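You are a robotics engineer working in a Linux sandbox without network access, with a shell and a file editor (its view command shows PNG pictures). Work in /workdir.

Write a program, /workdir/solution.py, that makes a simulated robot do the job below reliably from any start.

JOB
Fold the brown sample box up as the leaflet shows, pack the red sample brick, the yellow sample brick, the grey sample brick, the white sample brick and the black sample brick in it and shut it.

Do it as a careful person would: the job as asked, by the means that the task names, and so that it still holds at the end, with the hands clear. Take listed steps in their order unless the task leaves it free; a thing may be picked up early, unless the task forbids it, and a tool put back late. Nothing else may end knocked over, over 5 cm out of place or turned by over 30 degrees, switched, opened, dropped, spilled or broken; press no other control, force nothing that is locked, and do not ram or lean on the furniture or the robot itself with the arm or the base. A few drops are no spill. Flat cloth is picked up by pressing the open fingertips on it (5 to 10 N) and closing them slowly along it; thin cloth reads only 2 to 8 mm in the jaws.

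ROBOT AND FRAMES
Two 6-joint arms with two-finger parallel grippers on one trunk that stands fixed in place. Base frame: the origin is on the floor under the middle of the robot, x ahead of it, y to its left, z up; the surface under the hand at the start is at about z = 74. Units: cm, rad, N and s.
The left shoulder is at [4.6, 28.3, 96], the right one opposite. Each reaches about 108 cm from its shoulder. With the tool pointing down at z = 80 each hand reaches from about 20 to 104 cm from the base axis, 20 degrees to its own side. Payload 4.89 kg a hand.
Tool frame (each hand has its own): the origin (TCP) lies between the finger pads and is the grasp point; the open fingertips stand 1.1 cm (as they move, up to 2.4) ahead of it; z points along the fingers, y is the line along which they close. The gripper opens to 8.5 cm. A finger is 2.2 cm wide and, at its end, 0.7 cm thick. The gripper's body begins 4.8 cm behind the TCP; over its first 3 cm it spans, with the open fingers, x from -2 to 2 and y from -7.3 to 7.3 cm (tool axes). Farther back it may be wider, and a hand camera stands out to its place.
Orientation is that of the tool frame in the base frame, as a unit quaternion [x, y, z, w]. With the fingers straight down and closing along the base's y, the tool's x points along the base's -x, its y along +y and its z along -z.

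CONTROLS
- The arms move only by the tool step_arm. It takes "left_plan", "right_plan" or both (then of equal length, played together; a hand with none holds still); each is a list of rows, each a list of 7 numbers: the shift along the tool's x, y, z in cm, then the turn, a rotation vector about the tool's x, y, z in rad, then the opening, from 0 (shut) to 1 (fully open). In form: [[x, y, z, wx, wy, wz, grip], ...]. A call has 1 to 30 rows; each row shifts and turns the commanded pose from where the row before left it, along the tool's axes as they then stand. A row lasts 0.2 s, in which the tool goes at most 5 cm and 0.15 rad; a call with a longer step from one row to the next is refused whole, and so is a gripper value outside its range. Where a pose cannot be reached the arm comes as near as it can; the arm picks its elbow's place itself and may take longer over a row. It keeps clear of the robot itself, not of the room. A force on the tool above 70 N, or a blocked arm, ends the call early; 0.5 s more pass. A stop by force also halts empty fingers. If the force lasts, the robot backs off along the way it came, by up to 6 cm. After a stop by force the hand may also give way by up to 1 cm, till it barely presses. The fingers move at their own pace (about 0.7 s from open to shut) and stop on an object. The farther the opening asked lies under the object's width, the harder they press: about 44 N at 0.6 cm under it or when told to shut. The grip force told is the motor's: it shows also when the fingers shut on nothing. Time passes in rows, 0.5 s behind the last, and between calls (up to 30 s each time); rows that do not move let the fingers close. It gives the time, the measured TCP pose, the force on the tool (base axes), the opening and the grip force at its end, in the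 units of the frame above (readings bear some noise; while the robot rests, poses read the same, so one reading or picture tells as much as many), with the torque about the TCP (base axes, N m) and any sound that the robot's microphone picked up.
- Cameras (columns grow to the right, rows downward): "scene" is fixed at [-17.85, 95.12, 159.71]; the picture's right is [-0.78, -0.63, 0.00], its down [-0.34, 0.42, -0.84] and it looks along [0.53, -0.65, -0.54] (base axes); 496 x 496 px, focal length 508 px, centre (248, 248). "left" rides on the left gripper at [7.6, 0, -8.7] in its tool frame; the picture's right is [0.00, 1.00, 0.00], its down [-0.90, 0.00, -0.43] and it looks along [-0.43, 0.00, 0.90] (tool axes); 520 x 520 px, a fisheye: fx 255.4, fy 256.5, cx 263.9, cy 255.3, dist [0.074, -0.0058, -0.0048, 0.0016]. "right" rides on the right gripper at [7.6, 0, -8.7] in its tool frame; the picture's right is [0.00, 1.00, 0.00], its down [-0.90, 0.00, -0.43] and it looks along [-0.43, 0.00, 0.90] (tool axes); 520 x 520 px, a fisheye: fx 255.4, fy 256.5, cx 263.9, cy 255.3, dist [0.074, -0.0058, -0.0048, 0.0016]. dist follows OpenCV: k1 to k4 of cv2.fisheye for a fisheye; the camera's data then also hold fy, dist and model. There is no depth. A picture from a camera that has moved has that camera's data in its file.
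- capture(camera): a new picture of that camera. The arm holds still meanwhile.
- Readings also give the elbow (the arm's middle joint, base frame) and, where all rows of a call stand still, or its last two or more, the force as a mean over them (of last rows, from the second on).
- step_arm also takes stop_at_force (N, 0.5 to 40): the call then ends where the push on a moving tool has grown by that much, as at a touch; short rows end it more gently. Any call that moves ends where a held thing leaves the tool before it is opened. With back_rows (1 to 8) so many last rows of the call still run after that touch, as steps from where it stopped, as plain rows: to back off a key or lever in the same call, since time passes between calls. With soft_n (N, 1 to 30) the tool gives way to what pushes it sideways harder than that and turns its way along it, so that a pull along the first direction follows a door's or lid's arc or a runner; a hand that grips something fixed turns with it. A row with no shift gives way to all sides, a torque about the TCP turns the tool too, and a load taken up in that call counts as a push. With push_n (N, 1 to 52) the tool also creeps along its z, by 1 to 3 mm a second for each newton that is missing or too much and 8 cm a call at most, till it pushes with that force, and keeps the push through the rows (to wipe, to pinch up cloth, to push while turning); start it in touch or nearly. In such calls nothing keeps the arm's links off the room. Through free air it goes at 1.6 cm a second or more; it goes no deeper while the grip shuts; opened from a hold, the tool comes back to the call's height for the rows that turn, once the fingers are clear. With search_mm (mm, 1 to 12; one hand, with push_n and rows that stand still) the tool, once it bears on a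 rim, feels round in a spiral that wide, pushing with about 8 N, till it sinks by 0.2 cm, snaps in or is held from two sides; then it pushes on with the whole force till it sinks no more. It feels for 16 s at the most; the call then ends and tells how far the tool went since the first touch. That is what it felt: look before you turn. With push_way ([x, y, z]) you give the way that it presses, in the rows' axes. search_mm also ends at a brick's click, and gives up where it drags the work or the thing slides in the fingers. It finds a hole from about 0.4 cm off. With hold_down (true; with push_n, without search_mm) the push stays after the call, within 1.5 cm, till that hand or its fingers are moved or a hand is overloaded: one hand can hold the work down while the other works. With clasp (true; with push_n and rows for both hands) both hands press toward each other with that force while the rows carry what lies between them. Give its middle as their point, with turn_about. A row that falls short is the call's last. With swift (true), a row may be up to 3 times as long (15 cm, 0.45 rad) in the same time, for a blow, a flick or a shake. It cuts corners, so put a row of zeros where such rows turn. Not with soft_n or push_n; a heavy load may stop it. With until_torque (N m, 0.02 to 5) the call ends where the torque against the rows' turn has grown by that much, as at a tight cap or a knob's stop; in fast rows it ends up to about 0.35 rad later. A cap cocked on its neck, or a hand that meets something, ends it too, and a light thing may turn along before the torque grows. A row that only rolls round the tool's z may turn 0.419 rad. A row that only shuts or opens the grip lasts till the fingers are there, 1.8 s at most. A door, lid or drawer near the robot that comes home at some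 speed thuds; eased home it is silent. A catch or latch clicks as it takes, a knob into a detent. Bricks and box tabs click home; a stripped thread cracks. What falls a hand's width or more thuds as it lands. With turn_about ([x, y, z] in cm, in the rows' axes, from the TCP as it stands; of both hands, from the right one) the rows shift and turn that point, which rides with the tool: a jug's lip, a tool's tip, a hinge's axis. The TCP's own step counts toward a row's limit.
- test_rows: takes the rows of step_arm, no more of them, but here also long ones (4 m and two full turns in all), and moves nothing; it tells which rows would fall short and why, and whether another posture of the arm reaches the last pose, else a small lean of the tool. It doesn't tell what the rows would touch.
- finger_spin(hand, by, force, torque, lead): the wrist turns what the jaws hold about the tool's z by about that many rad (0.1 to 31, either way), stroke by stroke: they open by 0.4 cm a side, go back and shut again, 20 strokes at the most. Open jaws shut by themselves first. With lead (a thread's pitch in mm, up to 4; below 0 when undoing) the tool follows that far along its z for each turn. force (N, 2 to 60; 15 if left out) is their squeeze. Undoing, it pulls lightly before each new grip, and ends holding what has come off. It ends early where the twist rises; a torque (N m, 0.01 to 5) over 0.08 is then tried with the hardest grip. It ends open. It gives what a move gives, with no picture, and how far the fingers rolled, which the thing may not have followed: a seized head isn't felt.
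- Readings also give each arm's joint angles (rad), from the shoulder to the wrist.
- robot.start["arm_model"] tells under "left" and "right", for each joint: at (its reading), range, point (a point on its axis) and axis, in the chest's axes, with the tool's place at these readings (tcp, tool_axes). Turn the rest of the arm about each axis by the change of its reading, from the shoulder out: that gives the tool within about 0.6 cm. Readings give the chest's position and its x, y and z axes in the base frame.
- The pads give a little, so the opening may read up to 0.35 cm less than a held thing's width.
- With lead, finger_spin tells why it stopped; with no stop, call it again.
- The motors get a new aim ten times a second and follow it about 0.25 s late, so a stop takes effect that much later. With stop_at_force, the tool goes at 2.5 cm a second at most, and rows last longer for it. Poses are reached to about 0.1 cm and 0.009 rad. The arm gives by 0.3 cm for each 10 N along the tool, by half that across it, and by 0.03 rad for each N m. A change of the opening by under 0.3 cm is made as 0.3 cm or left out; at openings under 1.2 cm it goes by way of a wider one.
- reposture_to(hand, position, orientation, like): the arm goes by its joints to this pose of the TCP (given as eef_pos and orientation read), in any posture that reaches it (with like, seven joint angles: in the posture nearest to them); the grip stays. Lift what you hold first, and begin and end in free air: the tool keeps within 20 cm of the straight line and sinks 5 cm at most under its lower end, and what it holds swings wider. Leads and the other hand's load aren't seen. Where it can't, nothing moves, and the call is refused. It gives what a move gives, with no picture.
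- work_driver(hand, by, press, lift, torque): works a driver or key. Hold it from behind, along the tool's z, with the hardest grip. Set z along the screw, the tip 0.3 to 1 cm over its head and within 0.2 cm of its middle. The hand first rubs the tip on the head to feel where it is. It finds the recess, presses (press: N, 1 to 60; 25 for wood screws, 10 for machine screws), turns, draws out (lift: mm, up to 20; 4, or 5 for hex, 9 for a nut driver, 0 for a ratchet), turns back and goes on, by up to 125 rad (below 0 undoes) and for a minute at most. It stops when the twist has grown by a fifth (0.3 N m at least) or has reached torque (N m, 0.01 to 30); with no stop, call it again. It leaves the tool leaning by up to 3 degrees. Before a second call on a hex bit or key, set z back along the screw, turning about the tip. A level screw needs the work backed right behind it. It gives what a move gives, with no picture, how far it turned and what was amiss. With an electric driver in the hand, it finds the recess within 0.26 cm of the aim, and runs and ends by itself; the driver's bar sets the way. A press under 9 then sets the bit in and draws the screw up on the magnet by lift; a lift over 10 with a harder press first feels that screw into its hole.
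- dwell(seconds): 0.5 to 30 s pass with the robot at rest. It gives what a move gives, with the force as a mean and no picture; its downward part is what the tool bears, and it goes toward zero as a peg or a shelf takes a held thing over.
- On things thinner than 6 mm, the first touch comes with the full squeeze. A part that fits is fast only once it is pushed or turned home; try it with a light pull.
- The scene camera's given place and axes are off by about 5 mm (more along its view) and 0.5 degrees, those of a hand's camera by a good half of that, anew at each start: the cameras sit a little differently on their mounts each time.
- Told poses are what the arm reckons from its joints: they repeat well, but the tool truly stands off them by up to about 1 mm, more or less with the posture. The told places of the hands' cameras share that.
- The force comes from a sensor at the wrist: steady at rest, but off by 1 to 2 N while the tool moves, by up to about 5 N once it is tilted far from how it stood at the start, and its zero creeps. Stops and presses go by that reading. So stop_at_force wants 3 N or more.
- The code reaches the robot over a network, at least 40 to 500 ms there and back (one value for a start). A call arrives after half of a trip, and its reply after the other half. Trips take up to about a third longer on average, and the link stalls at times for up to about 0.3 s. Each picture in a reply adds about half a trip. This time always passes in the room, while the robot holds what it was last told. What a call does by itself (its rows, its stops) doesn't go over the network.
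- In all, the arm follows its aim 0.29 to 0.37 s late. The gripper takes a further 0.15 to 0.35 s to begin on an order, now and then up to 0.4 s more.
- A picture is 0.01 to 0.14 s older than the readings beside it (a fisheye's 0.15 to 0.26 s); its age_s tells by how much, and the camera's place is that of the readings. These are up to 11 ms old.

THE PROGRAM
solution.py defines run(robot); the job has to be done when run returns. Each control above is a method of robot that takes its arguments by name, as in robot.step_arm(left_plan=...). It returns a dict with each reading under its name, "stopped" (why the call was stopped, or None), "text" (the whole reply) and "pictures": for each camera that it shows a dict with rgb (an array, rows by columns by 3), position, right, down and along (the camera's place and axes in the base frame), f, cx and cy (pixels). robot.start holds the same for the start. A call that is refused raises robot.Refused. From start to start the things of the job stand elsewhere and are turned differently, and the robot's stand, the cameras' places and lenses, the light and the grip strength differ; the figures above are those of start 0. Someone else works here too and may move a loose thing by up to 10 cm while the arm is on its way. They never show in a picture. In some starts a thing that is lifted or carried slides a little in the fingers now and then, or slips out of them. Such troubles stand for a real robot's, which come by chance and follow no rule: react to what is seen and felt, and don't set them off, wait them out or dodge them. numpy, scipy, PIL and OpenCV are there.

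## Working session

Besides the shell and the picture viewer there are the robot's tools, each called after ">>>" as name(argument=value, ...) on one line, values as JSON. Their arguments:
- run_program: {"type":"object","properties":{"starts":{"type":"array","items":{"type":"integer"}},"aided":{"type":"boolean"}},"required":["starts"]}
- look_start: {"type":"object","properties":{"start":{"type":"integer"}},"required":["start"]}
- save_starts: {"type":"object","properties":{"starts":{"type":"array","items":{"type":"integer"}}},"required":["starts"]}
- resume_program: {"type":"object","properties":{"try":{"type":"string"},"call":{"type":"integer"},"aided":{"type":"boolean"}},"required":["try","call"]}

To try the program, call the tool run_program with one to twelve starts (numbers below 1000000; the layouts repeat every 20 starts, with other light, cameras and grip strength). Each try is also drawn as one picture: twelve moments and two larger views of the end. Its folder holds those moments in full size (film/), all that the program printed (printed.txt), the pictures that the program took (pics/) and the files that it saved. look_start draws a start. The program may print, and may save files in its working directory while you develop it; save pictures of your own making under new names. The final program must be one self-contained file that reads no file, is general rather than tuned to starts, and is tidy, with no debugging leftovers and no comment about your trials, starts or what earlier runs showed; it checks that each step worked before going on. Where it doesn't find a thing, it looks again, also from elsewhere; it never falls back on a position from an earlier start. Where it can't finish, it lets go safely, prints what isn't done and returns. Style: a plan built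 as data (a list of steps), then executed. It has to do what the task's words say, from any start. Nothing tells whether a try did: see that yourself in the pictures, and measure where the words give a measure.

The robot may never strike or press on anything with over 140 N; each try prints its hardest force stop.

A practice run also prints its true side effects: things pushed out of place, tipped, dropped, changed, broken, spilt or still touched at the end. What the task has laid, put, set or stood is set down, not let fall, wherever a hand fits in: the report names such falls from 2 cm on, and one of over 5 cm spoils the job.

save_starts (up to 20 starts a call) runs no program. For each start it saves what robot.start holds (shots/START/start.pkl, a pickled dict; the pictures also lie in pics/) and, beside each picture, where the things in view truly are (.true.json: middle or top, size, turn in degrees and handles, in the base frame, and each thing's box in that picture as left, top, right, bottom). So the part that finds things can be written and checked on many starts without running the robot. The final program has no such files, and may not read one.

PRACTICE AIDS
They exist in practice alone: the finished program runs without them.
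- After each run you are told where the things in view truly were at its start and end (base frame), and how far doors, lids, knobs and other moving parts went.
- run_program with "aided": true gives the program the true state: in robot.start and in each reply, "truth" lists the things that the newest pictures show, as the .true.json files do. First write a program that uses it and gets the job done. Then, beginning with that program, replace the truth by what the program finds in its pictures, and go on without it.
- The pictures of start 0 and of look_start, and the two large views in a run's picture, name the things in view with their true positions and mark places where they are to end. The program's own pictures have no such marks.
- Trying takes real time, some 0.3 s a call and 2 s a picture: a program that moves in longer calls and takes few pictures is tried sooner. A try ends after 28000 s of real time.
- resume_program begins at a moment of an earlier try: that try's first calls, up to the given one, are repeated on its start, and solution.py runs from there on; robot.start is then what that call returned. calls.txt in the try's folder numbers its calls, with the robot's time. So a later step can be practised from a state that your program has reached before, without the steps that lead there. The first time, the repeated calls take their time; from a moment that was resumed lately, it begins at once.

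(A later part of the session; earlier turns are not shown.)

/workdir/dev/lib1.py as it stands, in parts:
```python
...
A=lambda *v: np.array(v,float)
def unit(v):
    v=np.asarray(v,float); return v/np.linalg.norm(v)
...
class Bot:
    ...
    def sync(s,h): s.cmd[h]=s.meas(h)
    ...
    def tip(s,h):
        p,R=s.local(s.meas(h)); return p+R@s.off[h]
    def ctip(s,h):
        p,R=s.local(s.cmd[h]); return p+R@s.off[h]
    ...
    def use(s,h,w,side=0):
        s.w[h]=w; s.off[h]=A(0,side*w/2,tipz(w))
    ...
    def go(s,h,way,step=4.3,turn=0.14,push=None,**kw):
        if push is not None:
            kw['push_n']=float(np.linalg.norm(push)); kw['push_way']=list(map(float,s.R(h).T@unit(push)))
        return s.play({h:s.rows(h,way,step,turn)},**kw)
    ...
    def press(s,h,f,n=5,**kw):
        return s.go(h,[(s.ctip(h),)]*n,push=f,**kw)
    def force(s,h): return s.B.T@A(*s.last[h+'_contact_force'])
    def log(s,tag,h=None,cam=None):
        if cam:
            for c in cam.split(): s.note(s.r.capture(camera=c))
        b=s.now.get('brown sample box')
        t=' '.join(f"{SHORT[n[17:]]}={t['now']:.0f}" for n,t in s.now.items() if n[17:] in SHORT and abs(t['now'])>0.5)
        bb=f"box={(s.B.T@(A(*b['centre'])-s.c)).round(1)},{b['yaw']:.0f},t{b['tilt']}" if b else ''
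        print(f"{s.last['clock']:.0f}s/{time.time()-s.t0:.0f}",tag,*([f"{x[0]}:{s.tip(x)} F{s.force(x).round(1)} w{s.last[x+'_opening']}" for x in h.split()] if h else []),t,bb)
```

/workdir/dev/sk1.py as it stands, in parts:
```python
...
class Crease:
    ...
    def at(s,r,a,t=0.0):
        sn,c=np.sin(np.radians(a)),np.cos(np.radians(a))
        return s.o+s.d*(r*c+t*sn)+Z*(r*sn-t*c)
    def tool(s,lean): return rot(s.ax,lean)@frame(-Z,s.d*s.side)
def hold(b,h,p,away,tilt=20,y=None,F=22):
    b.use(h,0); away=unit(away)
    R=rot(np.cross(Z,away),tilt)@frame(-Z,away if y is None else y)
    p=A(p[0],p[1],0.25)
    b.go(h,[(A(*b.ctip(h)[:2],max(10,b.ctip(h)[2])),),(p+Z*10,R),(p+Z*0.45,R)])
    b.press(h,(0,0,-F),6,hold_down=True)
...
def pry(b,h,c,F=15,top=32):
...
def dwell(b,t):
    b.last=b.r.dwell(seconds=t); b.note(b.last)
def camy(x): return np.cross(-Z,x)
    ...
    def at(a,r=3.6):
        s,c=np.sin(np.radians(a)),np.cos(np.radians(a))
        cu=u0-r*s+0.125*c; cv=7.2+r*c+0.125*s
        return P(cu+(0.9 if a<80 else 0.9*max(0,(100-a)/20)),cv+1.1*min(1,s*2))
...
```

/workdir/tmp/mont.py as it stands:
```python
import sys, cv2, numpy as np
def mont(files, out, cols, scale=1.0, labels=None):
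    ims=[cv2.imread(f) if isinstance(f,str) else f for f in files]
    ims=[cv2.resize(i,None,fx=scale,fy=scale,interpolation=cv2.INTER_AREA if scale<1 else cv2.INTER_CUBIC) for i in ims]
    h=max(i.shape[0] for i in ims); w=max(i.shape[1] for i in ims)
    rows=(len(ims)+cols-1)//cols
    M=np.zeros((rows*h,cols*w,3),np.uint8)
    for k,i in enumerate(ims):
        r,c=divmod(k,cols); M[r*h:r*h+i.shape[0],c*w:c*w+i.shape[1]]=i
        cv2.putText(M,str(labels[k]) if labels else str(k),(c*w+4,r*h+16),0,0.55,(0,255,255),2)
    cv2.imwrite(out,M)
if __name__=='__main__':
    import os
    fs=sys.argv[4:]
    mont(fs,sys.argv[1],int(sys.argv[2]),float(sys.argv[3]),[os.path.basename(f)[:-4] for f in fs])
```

View /workdir/tmp/scenes.png

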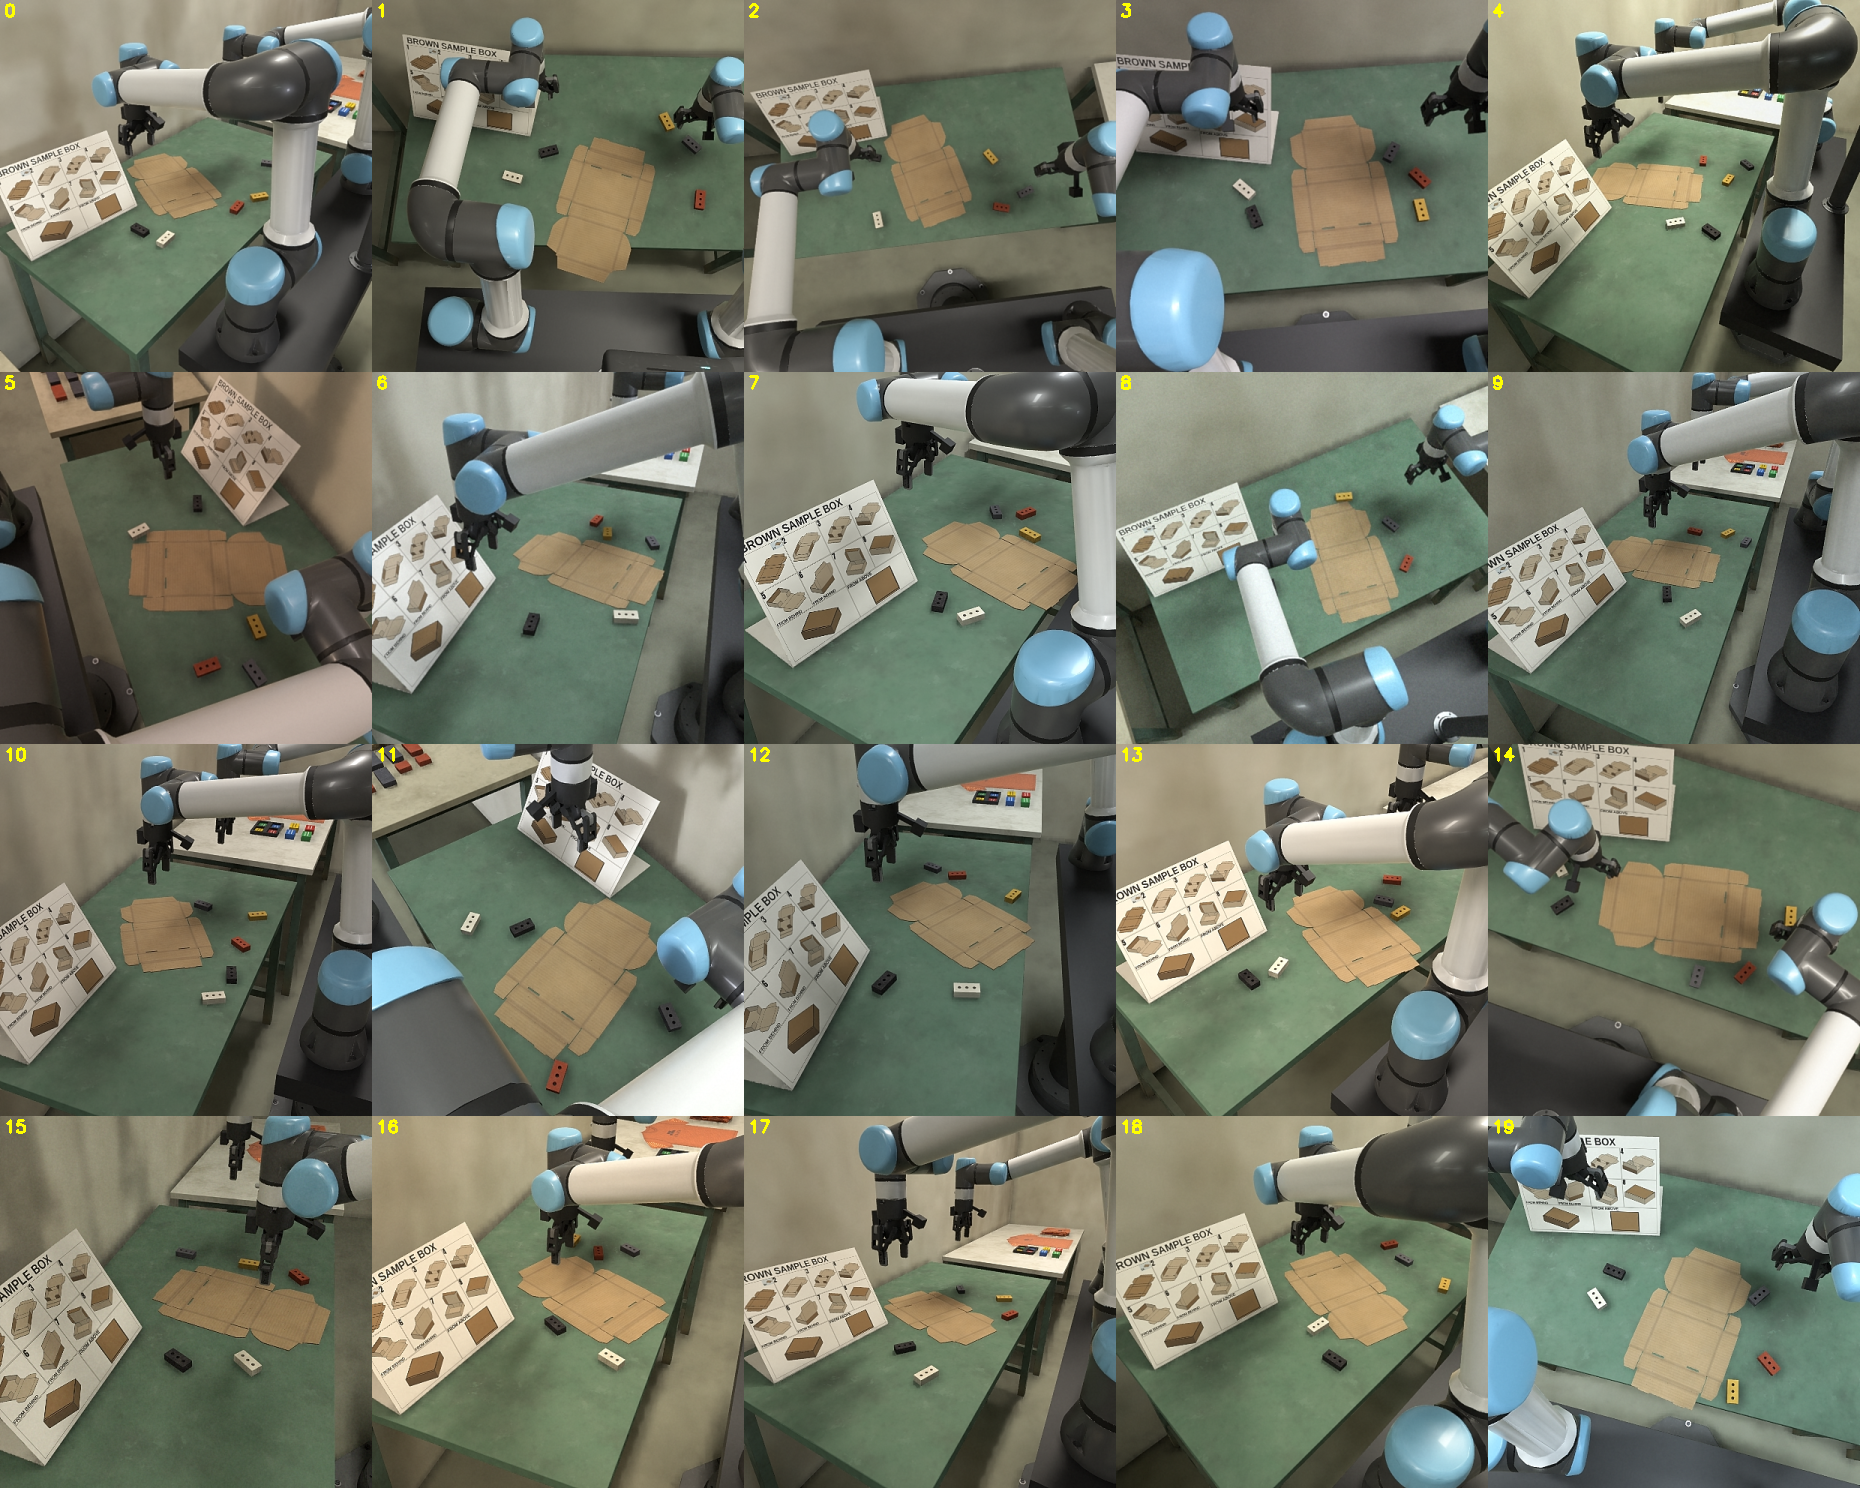

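```bash
cd /workdir; cat > dev/e10.py <<'EOF'
def run(robot):
    b=Bot(robot)
    b.log('h',cam='right')
    b.use('left',0); b.use('right',8.5)
    b.sync('left'); b.go('left',[(b.ctip('left')+Z*3,)])
    aw=unit(A(-1,1,0))
    hold(b,'left',(-1,3),aw,25,y=camy(aw))
    h='right'
    c=Crease((0,-7.4),-V,9.93,1)
    pry(b,h,c,F=8,top=30)
    b.log('',cam='right')
    # edge rides on the pad
    for a0,a1 in ((35,60),(65,88)):
        way=[]
        for a in np.linspace(a0,a1,6):
            p=c.at(c.L,a); p[2]-=min(1.3,(a-30)*0.06); way.append((p-V*0.1,))
        b.go(h,way,step=1); b.log('up',h)
    dwell(b,3); b.log('held',h)
    t=b.ctip(h); b.go(h,[(t-V*7.5,)]); b.log('free',h,cam='scene')
    # far finger pushes
    b.use(h,4.3,-1)
    R=c.tool(38)
    b.go(h,[(A(0,-17,6.5),R),(A(0,-12.5,7),R),(A(0,-8.2,8.0),R)],step=1.5); b.log('B',h,cam='scene')
    def P(th,r=3.2):
        a=np.radians(th)
        return A(0,-7.2-r*np.cos(a),4.9+r*np.sin(a))+0.5*A(0,-np.sin(a),-np.cos(a))
    for ths in ((100,115,130),(145,160,175),(185,195,205)):
        b.go(h,[(P(t),) for t in ths],step=0.6); b.log('th%d'%ths[-1],h)
    b.log('',cam='scene right')
    for th,ln in ((215,30),(230,22),(245,12)):
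        b.use(h,4.3-(th-205)*0.045,-1)
        b.go(h,[(P(th),c.tool(ln))]*2,step=0.5); b.log('th%d'%th,h)
    b.log('',cam='scene')
    for w in (1.8,1.2,0.8):
        b.use(h,w,1); b.go(h,[(A(0,-7.55,1.5),c.tool(0))]*3,step=0.5); b.log('w%.1f'%w,h)
    dwell(b,2); b.log('',h,cam='right')
    b.use(h,4,0); b.go(h,[(A(0,-7.1,1.7),)]*3+[(A(0,-7.1,14),)]); b.log('end',h,cam='right scene')
EOF
cat dev/lib1.py dev/sk1.py dev/e10.py > solution.py
```

```text
(no output)
```

>>> resume_program(try="011_start3", call=72, aided=true)

```text
start 3: the program ran to its end; ended at 243 s after 34 calls; force stops 0; side effects: sample box is still touched; picture: runs/012_start3/film.png
truly, at the start (base frame, cm): brown sample box middle [48.6, -4.0, 74.1], turned -88.0 degrees; red sample brick middle [54.6, -27.9, 74.9], turned 36.0 degrees; brown sample box inside top [48.8, -4.0, 74.3], turned -88.0 degrees; yellow sample brick middle [44.5, -26.2, 74.9], turned 2.0 degrees; grey sample brick middle [63.9, -21.0, 74.9], turned -35.0 degrees; white sample brick middle [55.2, 24.6, 74.9], turned 44.0 degrees; black sample brick middle [46.6, 21.9, 74.9], turned -162.0 degrees; leaflet middle [76.5, 35.3, 87.3], turned -101.0 degrees; brown sample box left lid wing middle [67.6, 7.6, 74.1], turned to 0.0 degrees (shut 90.0, open 0.0); brown sample box left back ear middle [57.9, 8.3, 74.1], turned to 0.0 degrees (shut 90.0, open 0.0); brown sample box right back ear middle [58.7, -15.7, 74.1], turned to 0.0 degrees (shut 90.0, open 0.0); brown sample box right side middle [49.0, -16.0, 74.1], turned to 0.0 degrees (shut 90.0, open 0.0); brown sample box left side middle [48.2, 8.0, 74.1], turned to 0.0 degrees (shut 90.0, open 0.0); brown sample box right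 lid wing middle [68.3, -14.4, 74.1], turned to 0.0 degrees (shut 90.0, open 0.0); brown sample box lid middle [67.6, -3.4, 74.1], turned to 0.0 degrees (shut 90.0, open 0.0); brown sample box right front ear middle [39.0, -16.4, 74.1], turned to -0.0 degrees (shut 90.0, open 0.0)
truly, at the end (base frame, cm): brown sample box middle [49.1, -4.1, 74.1], turned -88.0 degrees; red sample brick middle [54.6, -27.9, 74.9], turned 36.0 degrees; brown sample box inside top [49.3, -4.1, 74.3], turned -88.0 degrees; yellow sample brick middle [44.5, -26.2, 74.9], turned 2.0 degrees; grey sample brick middle [63.9, -21.0, 74.9], turned -35.0 degrees; white sample brick middle [55.2, 24.6, 74.9], turned 44.0 degrees; black sample brick middle [46.6, 21.9, 74.9], turned -162.0 degrees; brown sample box back wall middle [58.9, -3.7, 74.1], turned to 0.2 degrees (shut 90.0, open 0.0); brown sample box left back ear middle [57.0, 3.7, 76.7], turned to 64.0 degrees (shut 90.0, open 0.0); brown sample box left side middle [48.7, 5.8, 76.5], turned to 83.8 degrees (shut 90.0, open 0.0); brown sample box right back ear middle [57.6, -11.3, 76.7], turned to 63.7 degrees (shut 90.0, open 0.0); brown sample box left front ear middle [41.6, 2.6, 76.8], turned to 87.1 degrees (shut 90.0, open 0.0); brown sample box right side middle [49.5, -14.0, 76.5], turned to 83.6 degrees (shut 90.0, open 0.0); brown sample box front wall middle [39.3, -4.5, 74.2], turned to -0.0 degrees (shut 90.0, open 0.0); brown sample box right front ear middle [42.1, -11.4, 76.8], turned to 86.8 degrees (shut 90.0, open 0.0); brown sample box lid middle [68.1, -3.4, 74.2], turned to -0.2 degrees (shut 90.0, open 0.0)
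truly, parts that move: brown sample box left lid wing turns from 90 (shut) to 0 (open) degrees: 0 at the start, 0 to 0 on the way, -0 at the end; brown sample box left back ear turns from 90 (shut) to 0 (open) degrees: 0 at the start, -17.3 to 123.9 on the way, 64 at the end; brown sample box right back ear turns from 90 (shut) to 0 (open) degrees: 0 at the start, -15.8 to 122.5 on the way, 63.7 at the end; brown sample box right side turns from 90 (shut) to 0 (open) degrees: 0 at the start, 0 to 141.8 on the way, 83.6 at the end; brown sample box left side turns from 90 (shut) to 0 (open) degrees: 0 at the start, 0 to 142.3 on the way, 83.8 at the end; brown sample box right lid wing turns from 90 (shut) to 0 (open) degrees: 0 at the start, 0 to 0 on the way, 0 at the end; brown sample box lid turns from 90 (shut) to 0 (open) degrees: 0 at the start, -0.2 to 0 on the way, -0.2 at the end; brown sample box right front ear turns from 90 (shut) to 0 (open) degrees: -0 at the start, -15.9 to 147.5 on the way, 86.8 at the end
186s/2 h Ls=84 LFe=87 LBe=64 RFe=87 Rs=84 RBe=64 box=[0.  0.  0.1],-88,t0
202s/29 edge r:[  0.08 -17.17  -0.02] F[-0.7 -4.4  2.8] w8.55 LBe=64 Ls=84 RFe=87 LFe=87 RBe=64 box=[0.  0.1 0.1],-88,t0
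204s/33 pry r:[  0.04 -15.41   4.87] F[-0.7 -0.5 -0.8] w8.52 LBe=64 LFe=87 RFe=87 Ls=84 RBe=64 box=[0.  0.2 0.1],-88,t0
204s/36  LBe=64 LFe=87 RFe=87 Ls=84 RBe=64 box=[0.  0.2 0.1],-88,t0
207s/40 up r:[ -0.03 -12.48   7.44] F[-0.2  0.  -0.4] w8.52 LBe=64 Ls=84 LFe=87 RFe=87 RBe=64 box=[0.  0.2 0.1],-88,t0
209s/43 up r:[ 0.  -7.8  8.8] F[-0.4 -0.5 -0.7] w8.52 LBe=64 Ls=84 RBe=64 LFe=87 RFe=87 Rs=84 box=[0.  0.2 0.1],-88,t0
213s/49 held r:[ 0.   -7.81  8.79] F[-0.3 -0.3 -1.1] w8.52 LBe=64 Ls=84 RBe=64 LFe=87 RFe=87 Rs=84 box=[0.  0.2 0.1],-88,t0
214s/53 free r:[ -0.05 -15.35   8.76] F[-0.1  0.  -0.6] w8.52 LBe=64 Ls=84 RBe=64 LFe=87 RFe=87 box=[0.  0.2 0.1],-88,t0
218s/61 B r:[-0.04 -8.2   8.  ] F[-2.3 -3.7 -1.9] w4.32 LBe=64 Ls=84 LFe=87 RFe=87 RBe=64 box=[0.  0.2 0.1],-88,t0
221s/63 th130 r:[ 0.02 -5.49  7.7 ] F[-3.1 -4.4 -1.3] w4.32 LBe=64 Ls=84 LFe=87 RFe=87 RBe=64 box=[0.  0.2 0.1],-88,t0
223s/66 th175 r:[ 0.01 -4.03  5.69] F[-2.4 -3.7 -1.5] w4.32 LBe=64 LFe=87 RFe=87 Ls=84 RBe=64 box=[0.  0.2 0.1],-88,t0
224s/68 th205 r:[-0.03 -4.11  4.03] F[-2.1 -4.1 -1.2] w4.32 LFe=87 RFe=87 LBe=64 Ls=84 RBe=64 box=[0.  0.2 0.1],-88,t0
224s/72  LFe=87 RFe=87 LBe=64 Ls=84 RBe=64 box=[0.  0.2 0.1],-88,t0
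227s/75 th215 r:[ 0.   -4.23  3.49] F[-2.5 -2.6 -1. ] w3.83 LFe=87 RFe=87 LBe=64 Ls=84 RBe=64 box=[0.  0.2 0.1],-88,t0
229s/78 th230 r:[-0.05 -4.69  2.75] F[-1.2 -2.2 -1. ] w3.16 LFe=87 RFe=87 LBe=64 Ls=84 RBe=64 box=[0.  0.2 0.1],-88,t0
231s/81 th245 r:[ 0.01 -5.42  2.25] F[-0.6 -1.1 -0.7] w2.52 LFe=87 RFe=87 LBe=64 Ls=84 RBe=64 box=[0.  0.2 0.1],-88,t0
231s/83  LFe=87 RFe=87 LBe=64 Ls=84 RBe=64 box=[0.  0.2 0.1],-88,t0
233s/86 w1.8 r:[ 0.02 -7.55  1.55] F[-0.6  0.4 -0.3] w1.85 LFe=87 RFe=87 LBe=64 Ls=84 RBe=64 box=[0.  0.2 0.1],-88,t0
234s/89 w1.2 r:[ 0.01 -7.53  1.44] F[-0.3  0.5 -0.2] w1.23 LFe=87 RFe=87 LBe=64 Ls=84 RBe=64 box=[0.  0.2 0.1],-88,t0
236s/91 w0.8 r:[-0.01 -7.51  1.46] F[-0.2  0.3 -0.3] w0.88 LFe=87 RFe=87 LBe=64 Ls=84 RBe=64 box=[0.  0.2 0.1],-88,t0
239s/97  r:[-0.01 -7.51  1.46] F[-0.2  0.3 -0.2] w0.88 LFe=87 RFe=87 LBe=64 Ls=84 RBe=64 box=[0.  0.2 0.1],-88,t0
242s/105 end r:[-0.01 -7.1  14.03] F[-0.4  0.7 -0.7] w4.0 LBe=64 Ls=84 RBe=64 LFe=87 Rs=84 RFe=87 box=[0.  0.2 0.1],-88,t0
```

```bash
cd /workdir; ls runs/012_start3/pics; python3 tmp/mont.py tmp/a.png 3 1 runs/012_start3/pics/*.png
```

```text
098_right.json
098_right.png
109_right.json
109_right.png
114_scene.json
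114_scene.png
116_scene.json
116_scene.png
120_scene.json
120_scene.png
121_right.json
121_right.png
125_scene.json
125_scene.png
130_right.json
130_right.png
132_right.json
132_right.png
133_scene.json
133_scene.png
```

View /workdir/tmp/a.png

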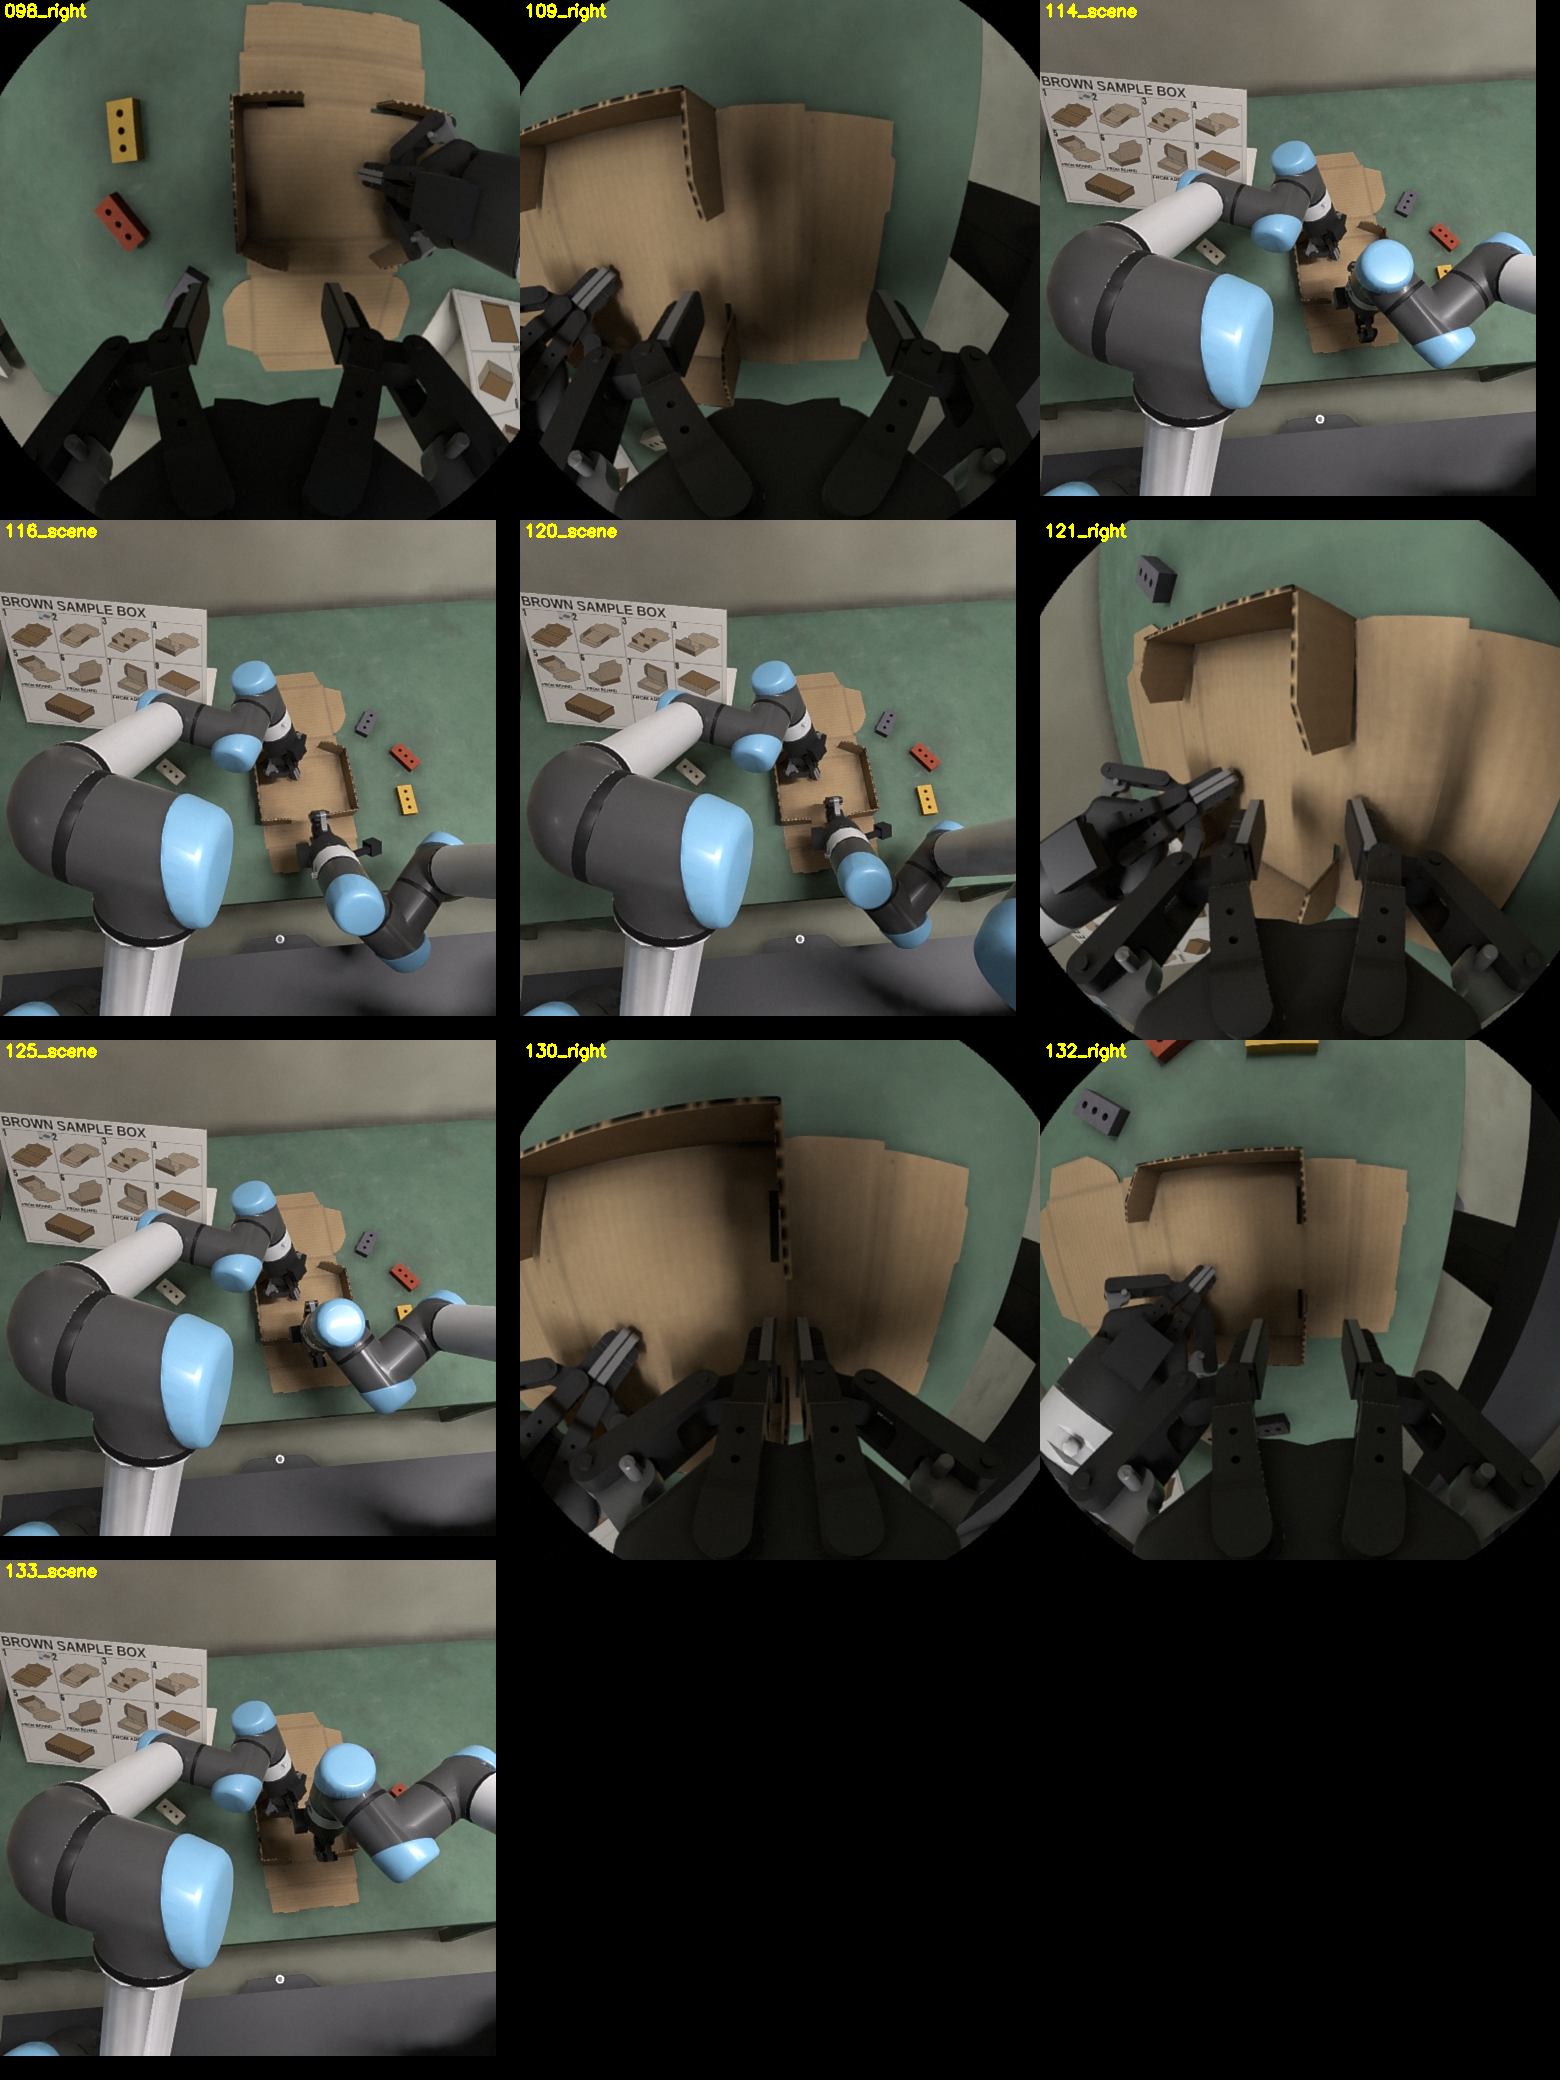

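```bash
cd /workdir; sed -n 70,84p runs/012_start3/calls.txt; python3 - <<'EOF'
s=open('dev/e10.py').read()
s=s.replace("""    b.sync('left'); b.go('left',[(b.ctip('left')+Z*3,)])
    aw=unit(A(-1,1,0))
    hold(b,'left',(-1,3),aw,25,y=camy(aw))
""","")
s=s.replace("F=8","F=15").replace("    b.log('',cam='right')\n    # edge","    if b.now['brown sample box front wall']['now']<5: return\n    # edge")
open('dev/e10.py','w').write(s)
EOF
cat dev/lib1.py dev/sk1.py dev/e10.py > solution.py
```

```text
70 181.5 s dwell
71 184.2 s step_arm
72 185.6 s step_arm
73 185.8 s capture
74 187.2 s step_arm
75 190.3 s step_arm
76 192.5 s step_arm
77 196.4 s step_arm
78 198.5 s step_arm
79 199.8 s step_arm
80 201.8 s step_arm
81 204.3 s step_arm
82 204.6 s capture
83 206.8 s step_arm
84 208.9 s step_arm
```

>>> resume_program(try="012_start3", call=76, aided=true)

```text
start 3: the program ran to its end; ended at 205 s after 6 calls; force stops 0; side effects: sample box is still touched; picture: runs/013_start3/film.png
truly, at the start (base frame, cm): brown sample box middle [48.6, -4.0, 74.1], turned -88.0 degrees; red sample brick middle [54.6, -27.9, 74.9], turned 36.0 degrees; brown sample box inside top [48.8, -4.0, 74.3], turned -88.0 degrees; yellow sample brick middle [44.5, -26.2, 74.9], turned 2.0 degrees; grey sample brick middle [63.9, -21.0, 74.9], turned -35.0 degrees; white sample brick middle [55.2, 24.6, 74.9], turned 44.0 degrees; black sample brick middle [46.6, 21.9, 74.9], turned -162.0 degrees; leaflet middle [76.5, 35.3, 87.3], turned -101.0 degrees; brown sample box left lid wing middle [67.6, 7.6, 74.1], turned to 0.0 degrees (shut 90.0, open 0.0); brown sample box left back ear middle [57.9, 8.3, 74.1], turned to 0.0 degrees (shut 90.0, open 0.0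); brown sample box right back ear middle [58.7, -15.7, 74.1], turned to 0.0 degrees (shut 90.0, open 0.0); brown sample box right side middle [49.0, -16.0, 74.1], turned to 0.0 degrees (shut 90.0, open 0.0); brown sample box left side middle [48.2, 8.0, 74.1], turned to 0.0 degrees (shut 90.0, open 0.0); brown sample box right lid wing middle [68.3, -14.4, 74.1], turned to 0.0 degrees (shut 90.0, open 0.0); brown sample box lid middle [67.6, -3.4, 74.1], turned to 0.0 degrees (shut 90.0, open 0.0); brown sample box right front ear middle [39.0, -16.4, 74.1], turned to -0.0 degrees (shut 90.0, open 0.0)
truly, at the end (base frame, cm): brown sample box middle [49.4, -4.1, 74.1], turned -88.0 degrees; red sample brick middle [54.6, -27.9, 74.9], turned 36.0 degrees; brown sample box inside top [49.5, -4.1, 74.3], turned -88.0 degrees; yellow sample brick middle [44.5, -26.2, 74.9], turned 2.0 degrees; grey sample brick middle [63.9, -21.0, 74.9], turned -35.0 degrees; white sample brick middle [55.2, 24.6, 74.9], turned 44.0 degrees; brown sample box wall top middle [36.9, -4.6, 74.2], turned to 0.2 degrees (shut 90.0, open 0.0); brown sample box front wall middle [39.6, -4.5, 74.2], turned to 0.3 degrees (shut 90.0, open 0.0); brown sample box back wall middle [59.1, -3.7, 74.1], turned to 0.2 degrees (shut 90.0, open 0.0); brown sample box inner wall middle [34.3, -4.7, 74.2], turned to 0.3 degrees (shut 90.0, open 0.0); brown sample box left back ear middle [57.3, 3.8, 76.7], turned to 64.0 degrees (shut 90.0, open 0.0); brown sample box right front ear middle [42.4, -11.4, 76.8], turned to 86.8 degrees (shut 90.0, open 0.0); brown sample box left front ear middle [41.9, 2.6, 76.8], turned to 87.1 degrees (shut 90.0, open 0.0); brown sample box left side middle [49.0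, 5.8, 76.5], turned to 83.9 degrees (shut 90.0, open 0.0); brown sample box right back ear middle [57.9, -11.3, 76.7], turned to 63.7 degrees (shut 90.0, open 0.0); brown sample box right side middle [49.8, -14.0, 76.5], turned to 83.6 degrees (shut 90.0, open 0.0)
truly, parts that move: brown sample box left lid wing turns from 90 (shut) to 0 (open) degrees: 0 at the start, 0 to 0 on the way, 0 at the end; brown sample box left back ear turns from 90 (shut) to 0 (open) degrees: 0 at the start, 0 to 64 on the way, 64 at the end; brown sample box right back ear turns from 90 (shut) to 0 (open) degrees: 0 at the start, 0 to 63.7 on the way, 63.7 at the end; brown sample box right side turns from 90 (shut) to 0 (open) degrees: 0 at the start, 0 to 83.7 on the way, 83.6 at the end; brown sample box left side turns from 90 (shut) to 0 (open) degrees: 0 at the start, 0 to 83.9 on the way, 83.9 at the end; brown sample box right lid wing turns from 90 (shut) to 0 (open) degrees: 0 at the start, 0 to 0 on the way, 0 at the end; brown sample box lid turns from 90 (shut) to 0 (open) degrees: 0 at the start, -0.1 to 0 on the way, -0.1 at the end; brown sample box right front ear turns from 90 (shut) to 0 (open) degrees: -0 at the start, -0 to 86.9 on the way, 86.8 at the end
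192s/2 h LBe=64 Ls=84 RBe=64 LFe=87 Rs=84 RFe=87 box=[0.  0.  0.1],-88,t0
202s/21 edge r:[  0.13 -16.82  -0.04] F[  1.4 -12.    1.2] w8.55 LBe=64 Ls=84 RFe=87 LFe=87 RBe=64 box=[0.  0.4 0.1],-88,t0
205s/25 pry r:[  0.08 -15.11   4.85] F[-0.3 -0.2 -0.2] w8.52 LBe=64 RFe=87 Ls=84 LFe=87 RBe=64 box=[0.  0.5 0.1],-88,t0
```

```bash
cd /workdir; cat > dev/e11.py <<'EOF'
def run(robot):
    b=Bot(robot)
    b.use('left',0); h='right'
    c=Crease((0,-7.4),-V,9.93,1)
    b.use(h,8.5,c.side); R=c.tool(3)
    p=c.at(c.L+0.6,0); p[2]=0.3
    b.go(h,[(p+Z*9,R),(p,R)])
    b.log('h',h+' left',cam='right')
    b.press(h,(0,0,-4),6); z=b.tip(h)[2]
    p=c.at(c.L+0.05,0); p[2]=z-0.05
    b.go(h,[(p,)],step=0.3); b.log('near',h)
    F=12
    b.press(h,-c.d*F,8); b.log('edge',h+' left')
    a0=0
    for a in (1,2,4,7,11,16,22,30):
        t=b.ctip(h)
        b.go(h,[(t+c.at(c.L,x)-c.at(c.L,a0),) for x in np.linspace(a0,a,4)[1:]],push=-c.d*F); b.log('pry %d'%a,h+' left'); a0=a
        if a==4: b.log('',cam='right')
        if abs(b.force(h)[1])<2: break
EOF
cat dev/lib1.py dev/sk1.py dev/e11.py > solution.py
```

```text
(no output)
```

>>> resume_program(try="012_start3", call=76, aided=true)

```text
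start 3: the program ran to its end; ended at 216 s after 14 calls; force stops 0; side effects: sample box is still touched; picture: runs/014_start3/film.png
truly, at the start (base frame, cm): brown sample box middle [48.6, -4.0, 74.1], turned -88.0 degrees; red sample brick middle [54.6, -27.9, 74.9], turned 36.0 degrees; brown sample box inside top [48.8, -4.0, 74.3], turned -88.0 degrees; yellow sample brick middle [44.5, -26.2, 74.9], turned 2.0 degrees; grey sample brick middle [63.9, -21.0, 74.9], turned -35.0 degrees; white sample brick middle [55.2, 24.6, 74.9], turned 44.0 degrees; black sample brick middle [46.6, 21.9, 74.9], turned -162.0 degrees; leaflet middle [76.5, 35.3, 87.3], turned -101.0 degrees; brown sample box left lid wing middle [67.6, 7.6, 74.1], turned to 0.0 degrees (shut 90.0, open 0.0); brown sample box left back ear middle [57.9, 8.3, 74.1], turned to 0.0 degrees (shut 90.0, open 0.0); brown sample box right back ear middle [58.7, -15.7, 74.1], turned to 0.0 degrees (shut 90.0, open 0.0); brown sample box right side middle [49.0, -16.0, 74.1], turned to 0.0 degrees (shut 90.0, open 0.0); brown sample box left side middle [48.2, 8.0, 74.1], turned to 0.0 degrees (shut 90.0, open 0.0); brown sample box right lid wing middle [68.3, -14.4, 74.1], turned to 0.0 degrees (shut 90.0, open 0.0); brown sample box lid middle [67.6, -3.4, 74.1], turned to 0.0 degrees (shut 90.0, open 0.0); brown sample box right front ear middle [39.0, -16.4, 74.1], turned to -0.0 degrees (shut 90.0, open 0.0)
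truly, at the end (base frame, cm): brown sample box middle [49.4, -4.1, 74.1], turned -88.0 degrees; red sample brick middle [54.6, -27.9, 74.9], turned 36.0 degrees; brown sample box inside top [49.5, -4.1, 74.3], turned -88.0 degrees; yellow sample brick middle [44.5, -26.2, 74.9], turned 2.0 degrees; grey sample brick middle [63.9, -21.0, 74.9], turned -35.0 degrees; white sample brick middle [55.2, 24.6, 74.9], turned 44.0 degrees; brown sample box wall top middle [36.9, -4.6, 74.2], turned to -0.7 degrees (shut 90.0, open 0.0); brown sample box front wall middle [39.6, -4.5, 74.2], turned to 0.7 degrees (shut 90.0, open 0.0); brown sample box back wall middle [59.1, -3.7, 74.1], turned to 0.2 degrees (shut 90.0, open 0.0); brown sample box inner wall middle [34.3, -4.7, 74.2], turned to -0.7 degrees (shut 90.0, open 0.0); brown sample box left back ear middle [57.3, 3.8, 76.7], turned to 64.0 degrees (shut 90.0, open 0.0); brown sample box right front ear middle [42.4, -11.4, 76.8], turned to 86.8 degrees (shut 90.0, open 0.0); brown sample box left front ear middle [41.9, 2.6, 76.8], turned to 87.1 degrees (shut 90.0, open 0.0); brown sample box left side middle [49.0, 5.8, 76.5], turned to 83.8 degrees (shut 90.0, open 0.0); brown sample box right back ear middle [57.9, -11.3, 76.7], turned to 63.7 degrees (shut 90.0, open 0.0); brown sample box right side middle [49.8, -14.0, 76.5], turned to 83.6 degrees (shut 90.0, open 0.0)
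truly, parts that move: brown sample box left lid wing turns from 90 (shut) to 0 (open) degrees: 0 at the start, 0 to 0 on the way, 0 at the end; brown sample box left back ear turns from 90 (shut) to 0 (open) degrees: 0 at the start, 0 to 64 on the way, 64 at the end; brown sample box right back ear turns from 90 (shut) to 0 (open) degrees: 0 at the start, 0 to 63.7 on the way, 63.7 at the end; brown sample box right side turns from 90 (shut) to 0 (open) degrees: 0 at the start, 0 to 83.7 on the way, 83.6 at the end; brown sample box left side turns from 90 (shut) to 0 (open) degrees: 0 at the start, 0 to 83.9 on the way, 83.8 at the end; brown sample box right lid wing turns from 90 (shut) to 0 (open) degrees: 0 at the start, 0 to 0 on the way, 0 at the end; brown sample box lid turns from 90 (shut) to 0 (open) degrees: 0 at the start, -0.2 to 0 on the way, -0.2 at the end; brown sample box right front ear turns from 90 (shut) to 0 (open) degrees: -0 at the start, -0 to 86.9 on the way, 86.8 at the end
196s/11 h r:[  0.04 -18.03   0.3 ] F[-0.5  0.  -0.5] w8.52 l:[-1.11  2.94  0.73] F[-3.  -6.5 22.5] w0.0 LBe=64 Ls=84 RFe=87 LFe=87 RBe=64 Rs=84 box=[0.  0.  0.1],-88,t0
200s/17 near r:[  0.11 -17.46   0.  ] F[-0.2 -0.3  0.5] w8.52 LBe=64 Ls=84 RFe=87 LFe=87 RBe=64 Rs=84 box=[0.  0.1 0.1],-88,t0
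203s/22 edge r:[  0.15 -16.87  -0.03] F[  1.2 -11.8   0.8] w8.55 l:[-1.1   3.24  0.71] F[-1.9  1.7 21.4] w0.0 LBe=64 Ls=84 RFe=87 LFe=87 RBe=64 Rs=84 box=[0.  0.4 0.1],-88,t0
204s/25 pry 1 r:[  0.15 -16.83   0.12] F[ -1.4 -10.8  -0.6] w8.55 l:[-1.1   3.28  0.71] F[-1.8  2.7 20.8] w0.0 LBe=64 Ls=84 RFe=87 LFe=87 RBe=64 Rs=84 box=[0.  0.4 0.1],-88,t0
206s/27 pry 2 r:[  0.16 -16.8    0.28] F[  1.1 -11.3  -0.1] w8.55 l:[-1.09  3.3   0.73] F[-1.6  3.3 21. ] w0.0 Wt=1 Iw=1 Fw=1 LBe=64 Ls=84 RFe=87 LFe=87 RBe=64 Rs=84 box=[0.  0.4 0.1],-88,t0
207s/30 pry 4 r:[  0.15 -16.74   0.65] F[  0.1 -11.   -0.5] w8.55 l:[-1.1   3.32  0.73] F[-1.5  3.9 20.9] w0.0 Wt=2 Iw=2 Fw=2 LBe=64 Ls=84 RFe=87 LFe=87 RBe=64 Rs=84 box=[0.  0.4 0.1],-88,t0
207s/33  Wt=2 Iw=2 Fw=2 LBe=64 Ls=84 RFe=87 LFe=87 RBe=64 Rs=84 box=[0.  0.4 0.1],-88,t0
209s/36 pry 7 r:[  0.14 -16.64   1.15] F[  1.4 -11.8   0.2] w8.55 l:[-1.1   3.33  0.73] F[-1.8  4.3 20.5] w0.0 Wt=5 Iw=4 Fw=2 LBe=64 Ls=84 RFe=87 LFe=87 RBe=64 Rs=84 box=[0.  0.5 0.1],-88,t0
211s/39 pry 11 r:[  0.13 -16.51   1.83] F[ 1.  -9.   0.5] w8.55 l:[-1.1   3.34  0.73] F[-1.6  4.4 20.5] w0.0 Wt=6 Iw=6 Fw=5 LBe=64 Ls=84 RFe=87 LFe=87 RBe=64 Rs=84 box=[0.  0.5 0.1],-88,t0
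212s/42 pry 16 r:[  0.12 -16.27   2.67] F[ 0.9 -8.6  0.3] w8.55 l:[-1.1   3.34  0.73] F[-1.6  4.4 20.8] w0.0 Iw=8 Wt=8 Fw=8 LBe=64 Ls=84 RFe=87 LFe=87 RBe=64 Rs=84 box=[0.  0.5 0.1],-88,t0
214s/45 pry 22 r:[  0.12 -15.82   3.68] F[ 2.1 -7.9  0.3] w8.55 l:[-1.1   3.34  0.73] F[-1.8  4.2 20.8] w0.0 Iw=10 Wt=11 Fw=12 LBe=64 RFe=87 LFe=87 Ls=84 RBe=64 Rs=84 box=[0.  0.5 0.1],-88,t0
215s/48 pry 30 r:[  0.09 -15.03   4.91] F[-0.5  0.  -1.1] w8.52 l:[-1.1   3.34  0.72] F[-1.9  3.6 21.6] w0.0 Wt=-1 Fw=1 Iw=-1 LBe=64 RFe=87 LFe=87 Ls=84 RBe=64 Rs=84 box=[0.  0.5 0.1],-88,t0
```

```bash
cd /workdir; cat > dev/e11.py <<'EOF'
def run(robot):
    b=Bot(robot)
    b.use('left',0); h='right'
    c=Crease((0,-7.4),-V,9.93,1)
    b.use(h,8.5,c.side); R=c.tool(2)
    p=c.at(c.L+0.6,0); p[2]=0.3
    b.go(h,[(p+Z*9,R),(p,R)])
    b.log('h',h+' left',cam='right')
    b.press(h,(0,0,-4),6); z=b.tip(h)[2]
    p=c.at(c.L+0.05,0); p[2]=z-0.05
    b.go(h,[(p,)],step=0.3); b.log('near',h)
    F=10
    b.press(h,-c.d*F,8); b.log('edge',h)
    a0=0
    for a in (10,20,30,40,50):
        t=b.ctip(h)
        b.go(h,[(t+c.at(c.L,x)-c.at(c.L,a0),) for x in np.linspace(a0,a,5)[1:]],push=(c.o-c.at(1,(a+a0)/2))*F); b.log('pry %d'%a,h); a0=a
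        if np.linalg.norm(b.force(h))<3: break
    b.sync(h); b.go(h,[(b.ctip(h)+c.at(2,a)-c.o,)]); b.log('off',h)
EOF
cat dev/lib1.py dev/sk1.py dev/e11.py > solution.py
```

```text
(no output)
```

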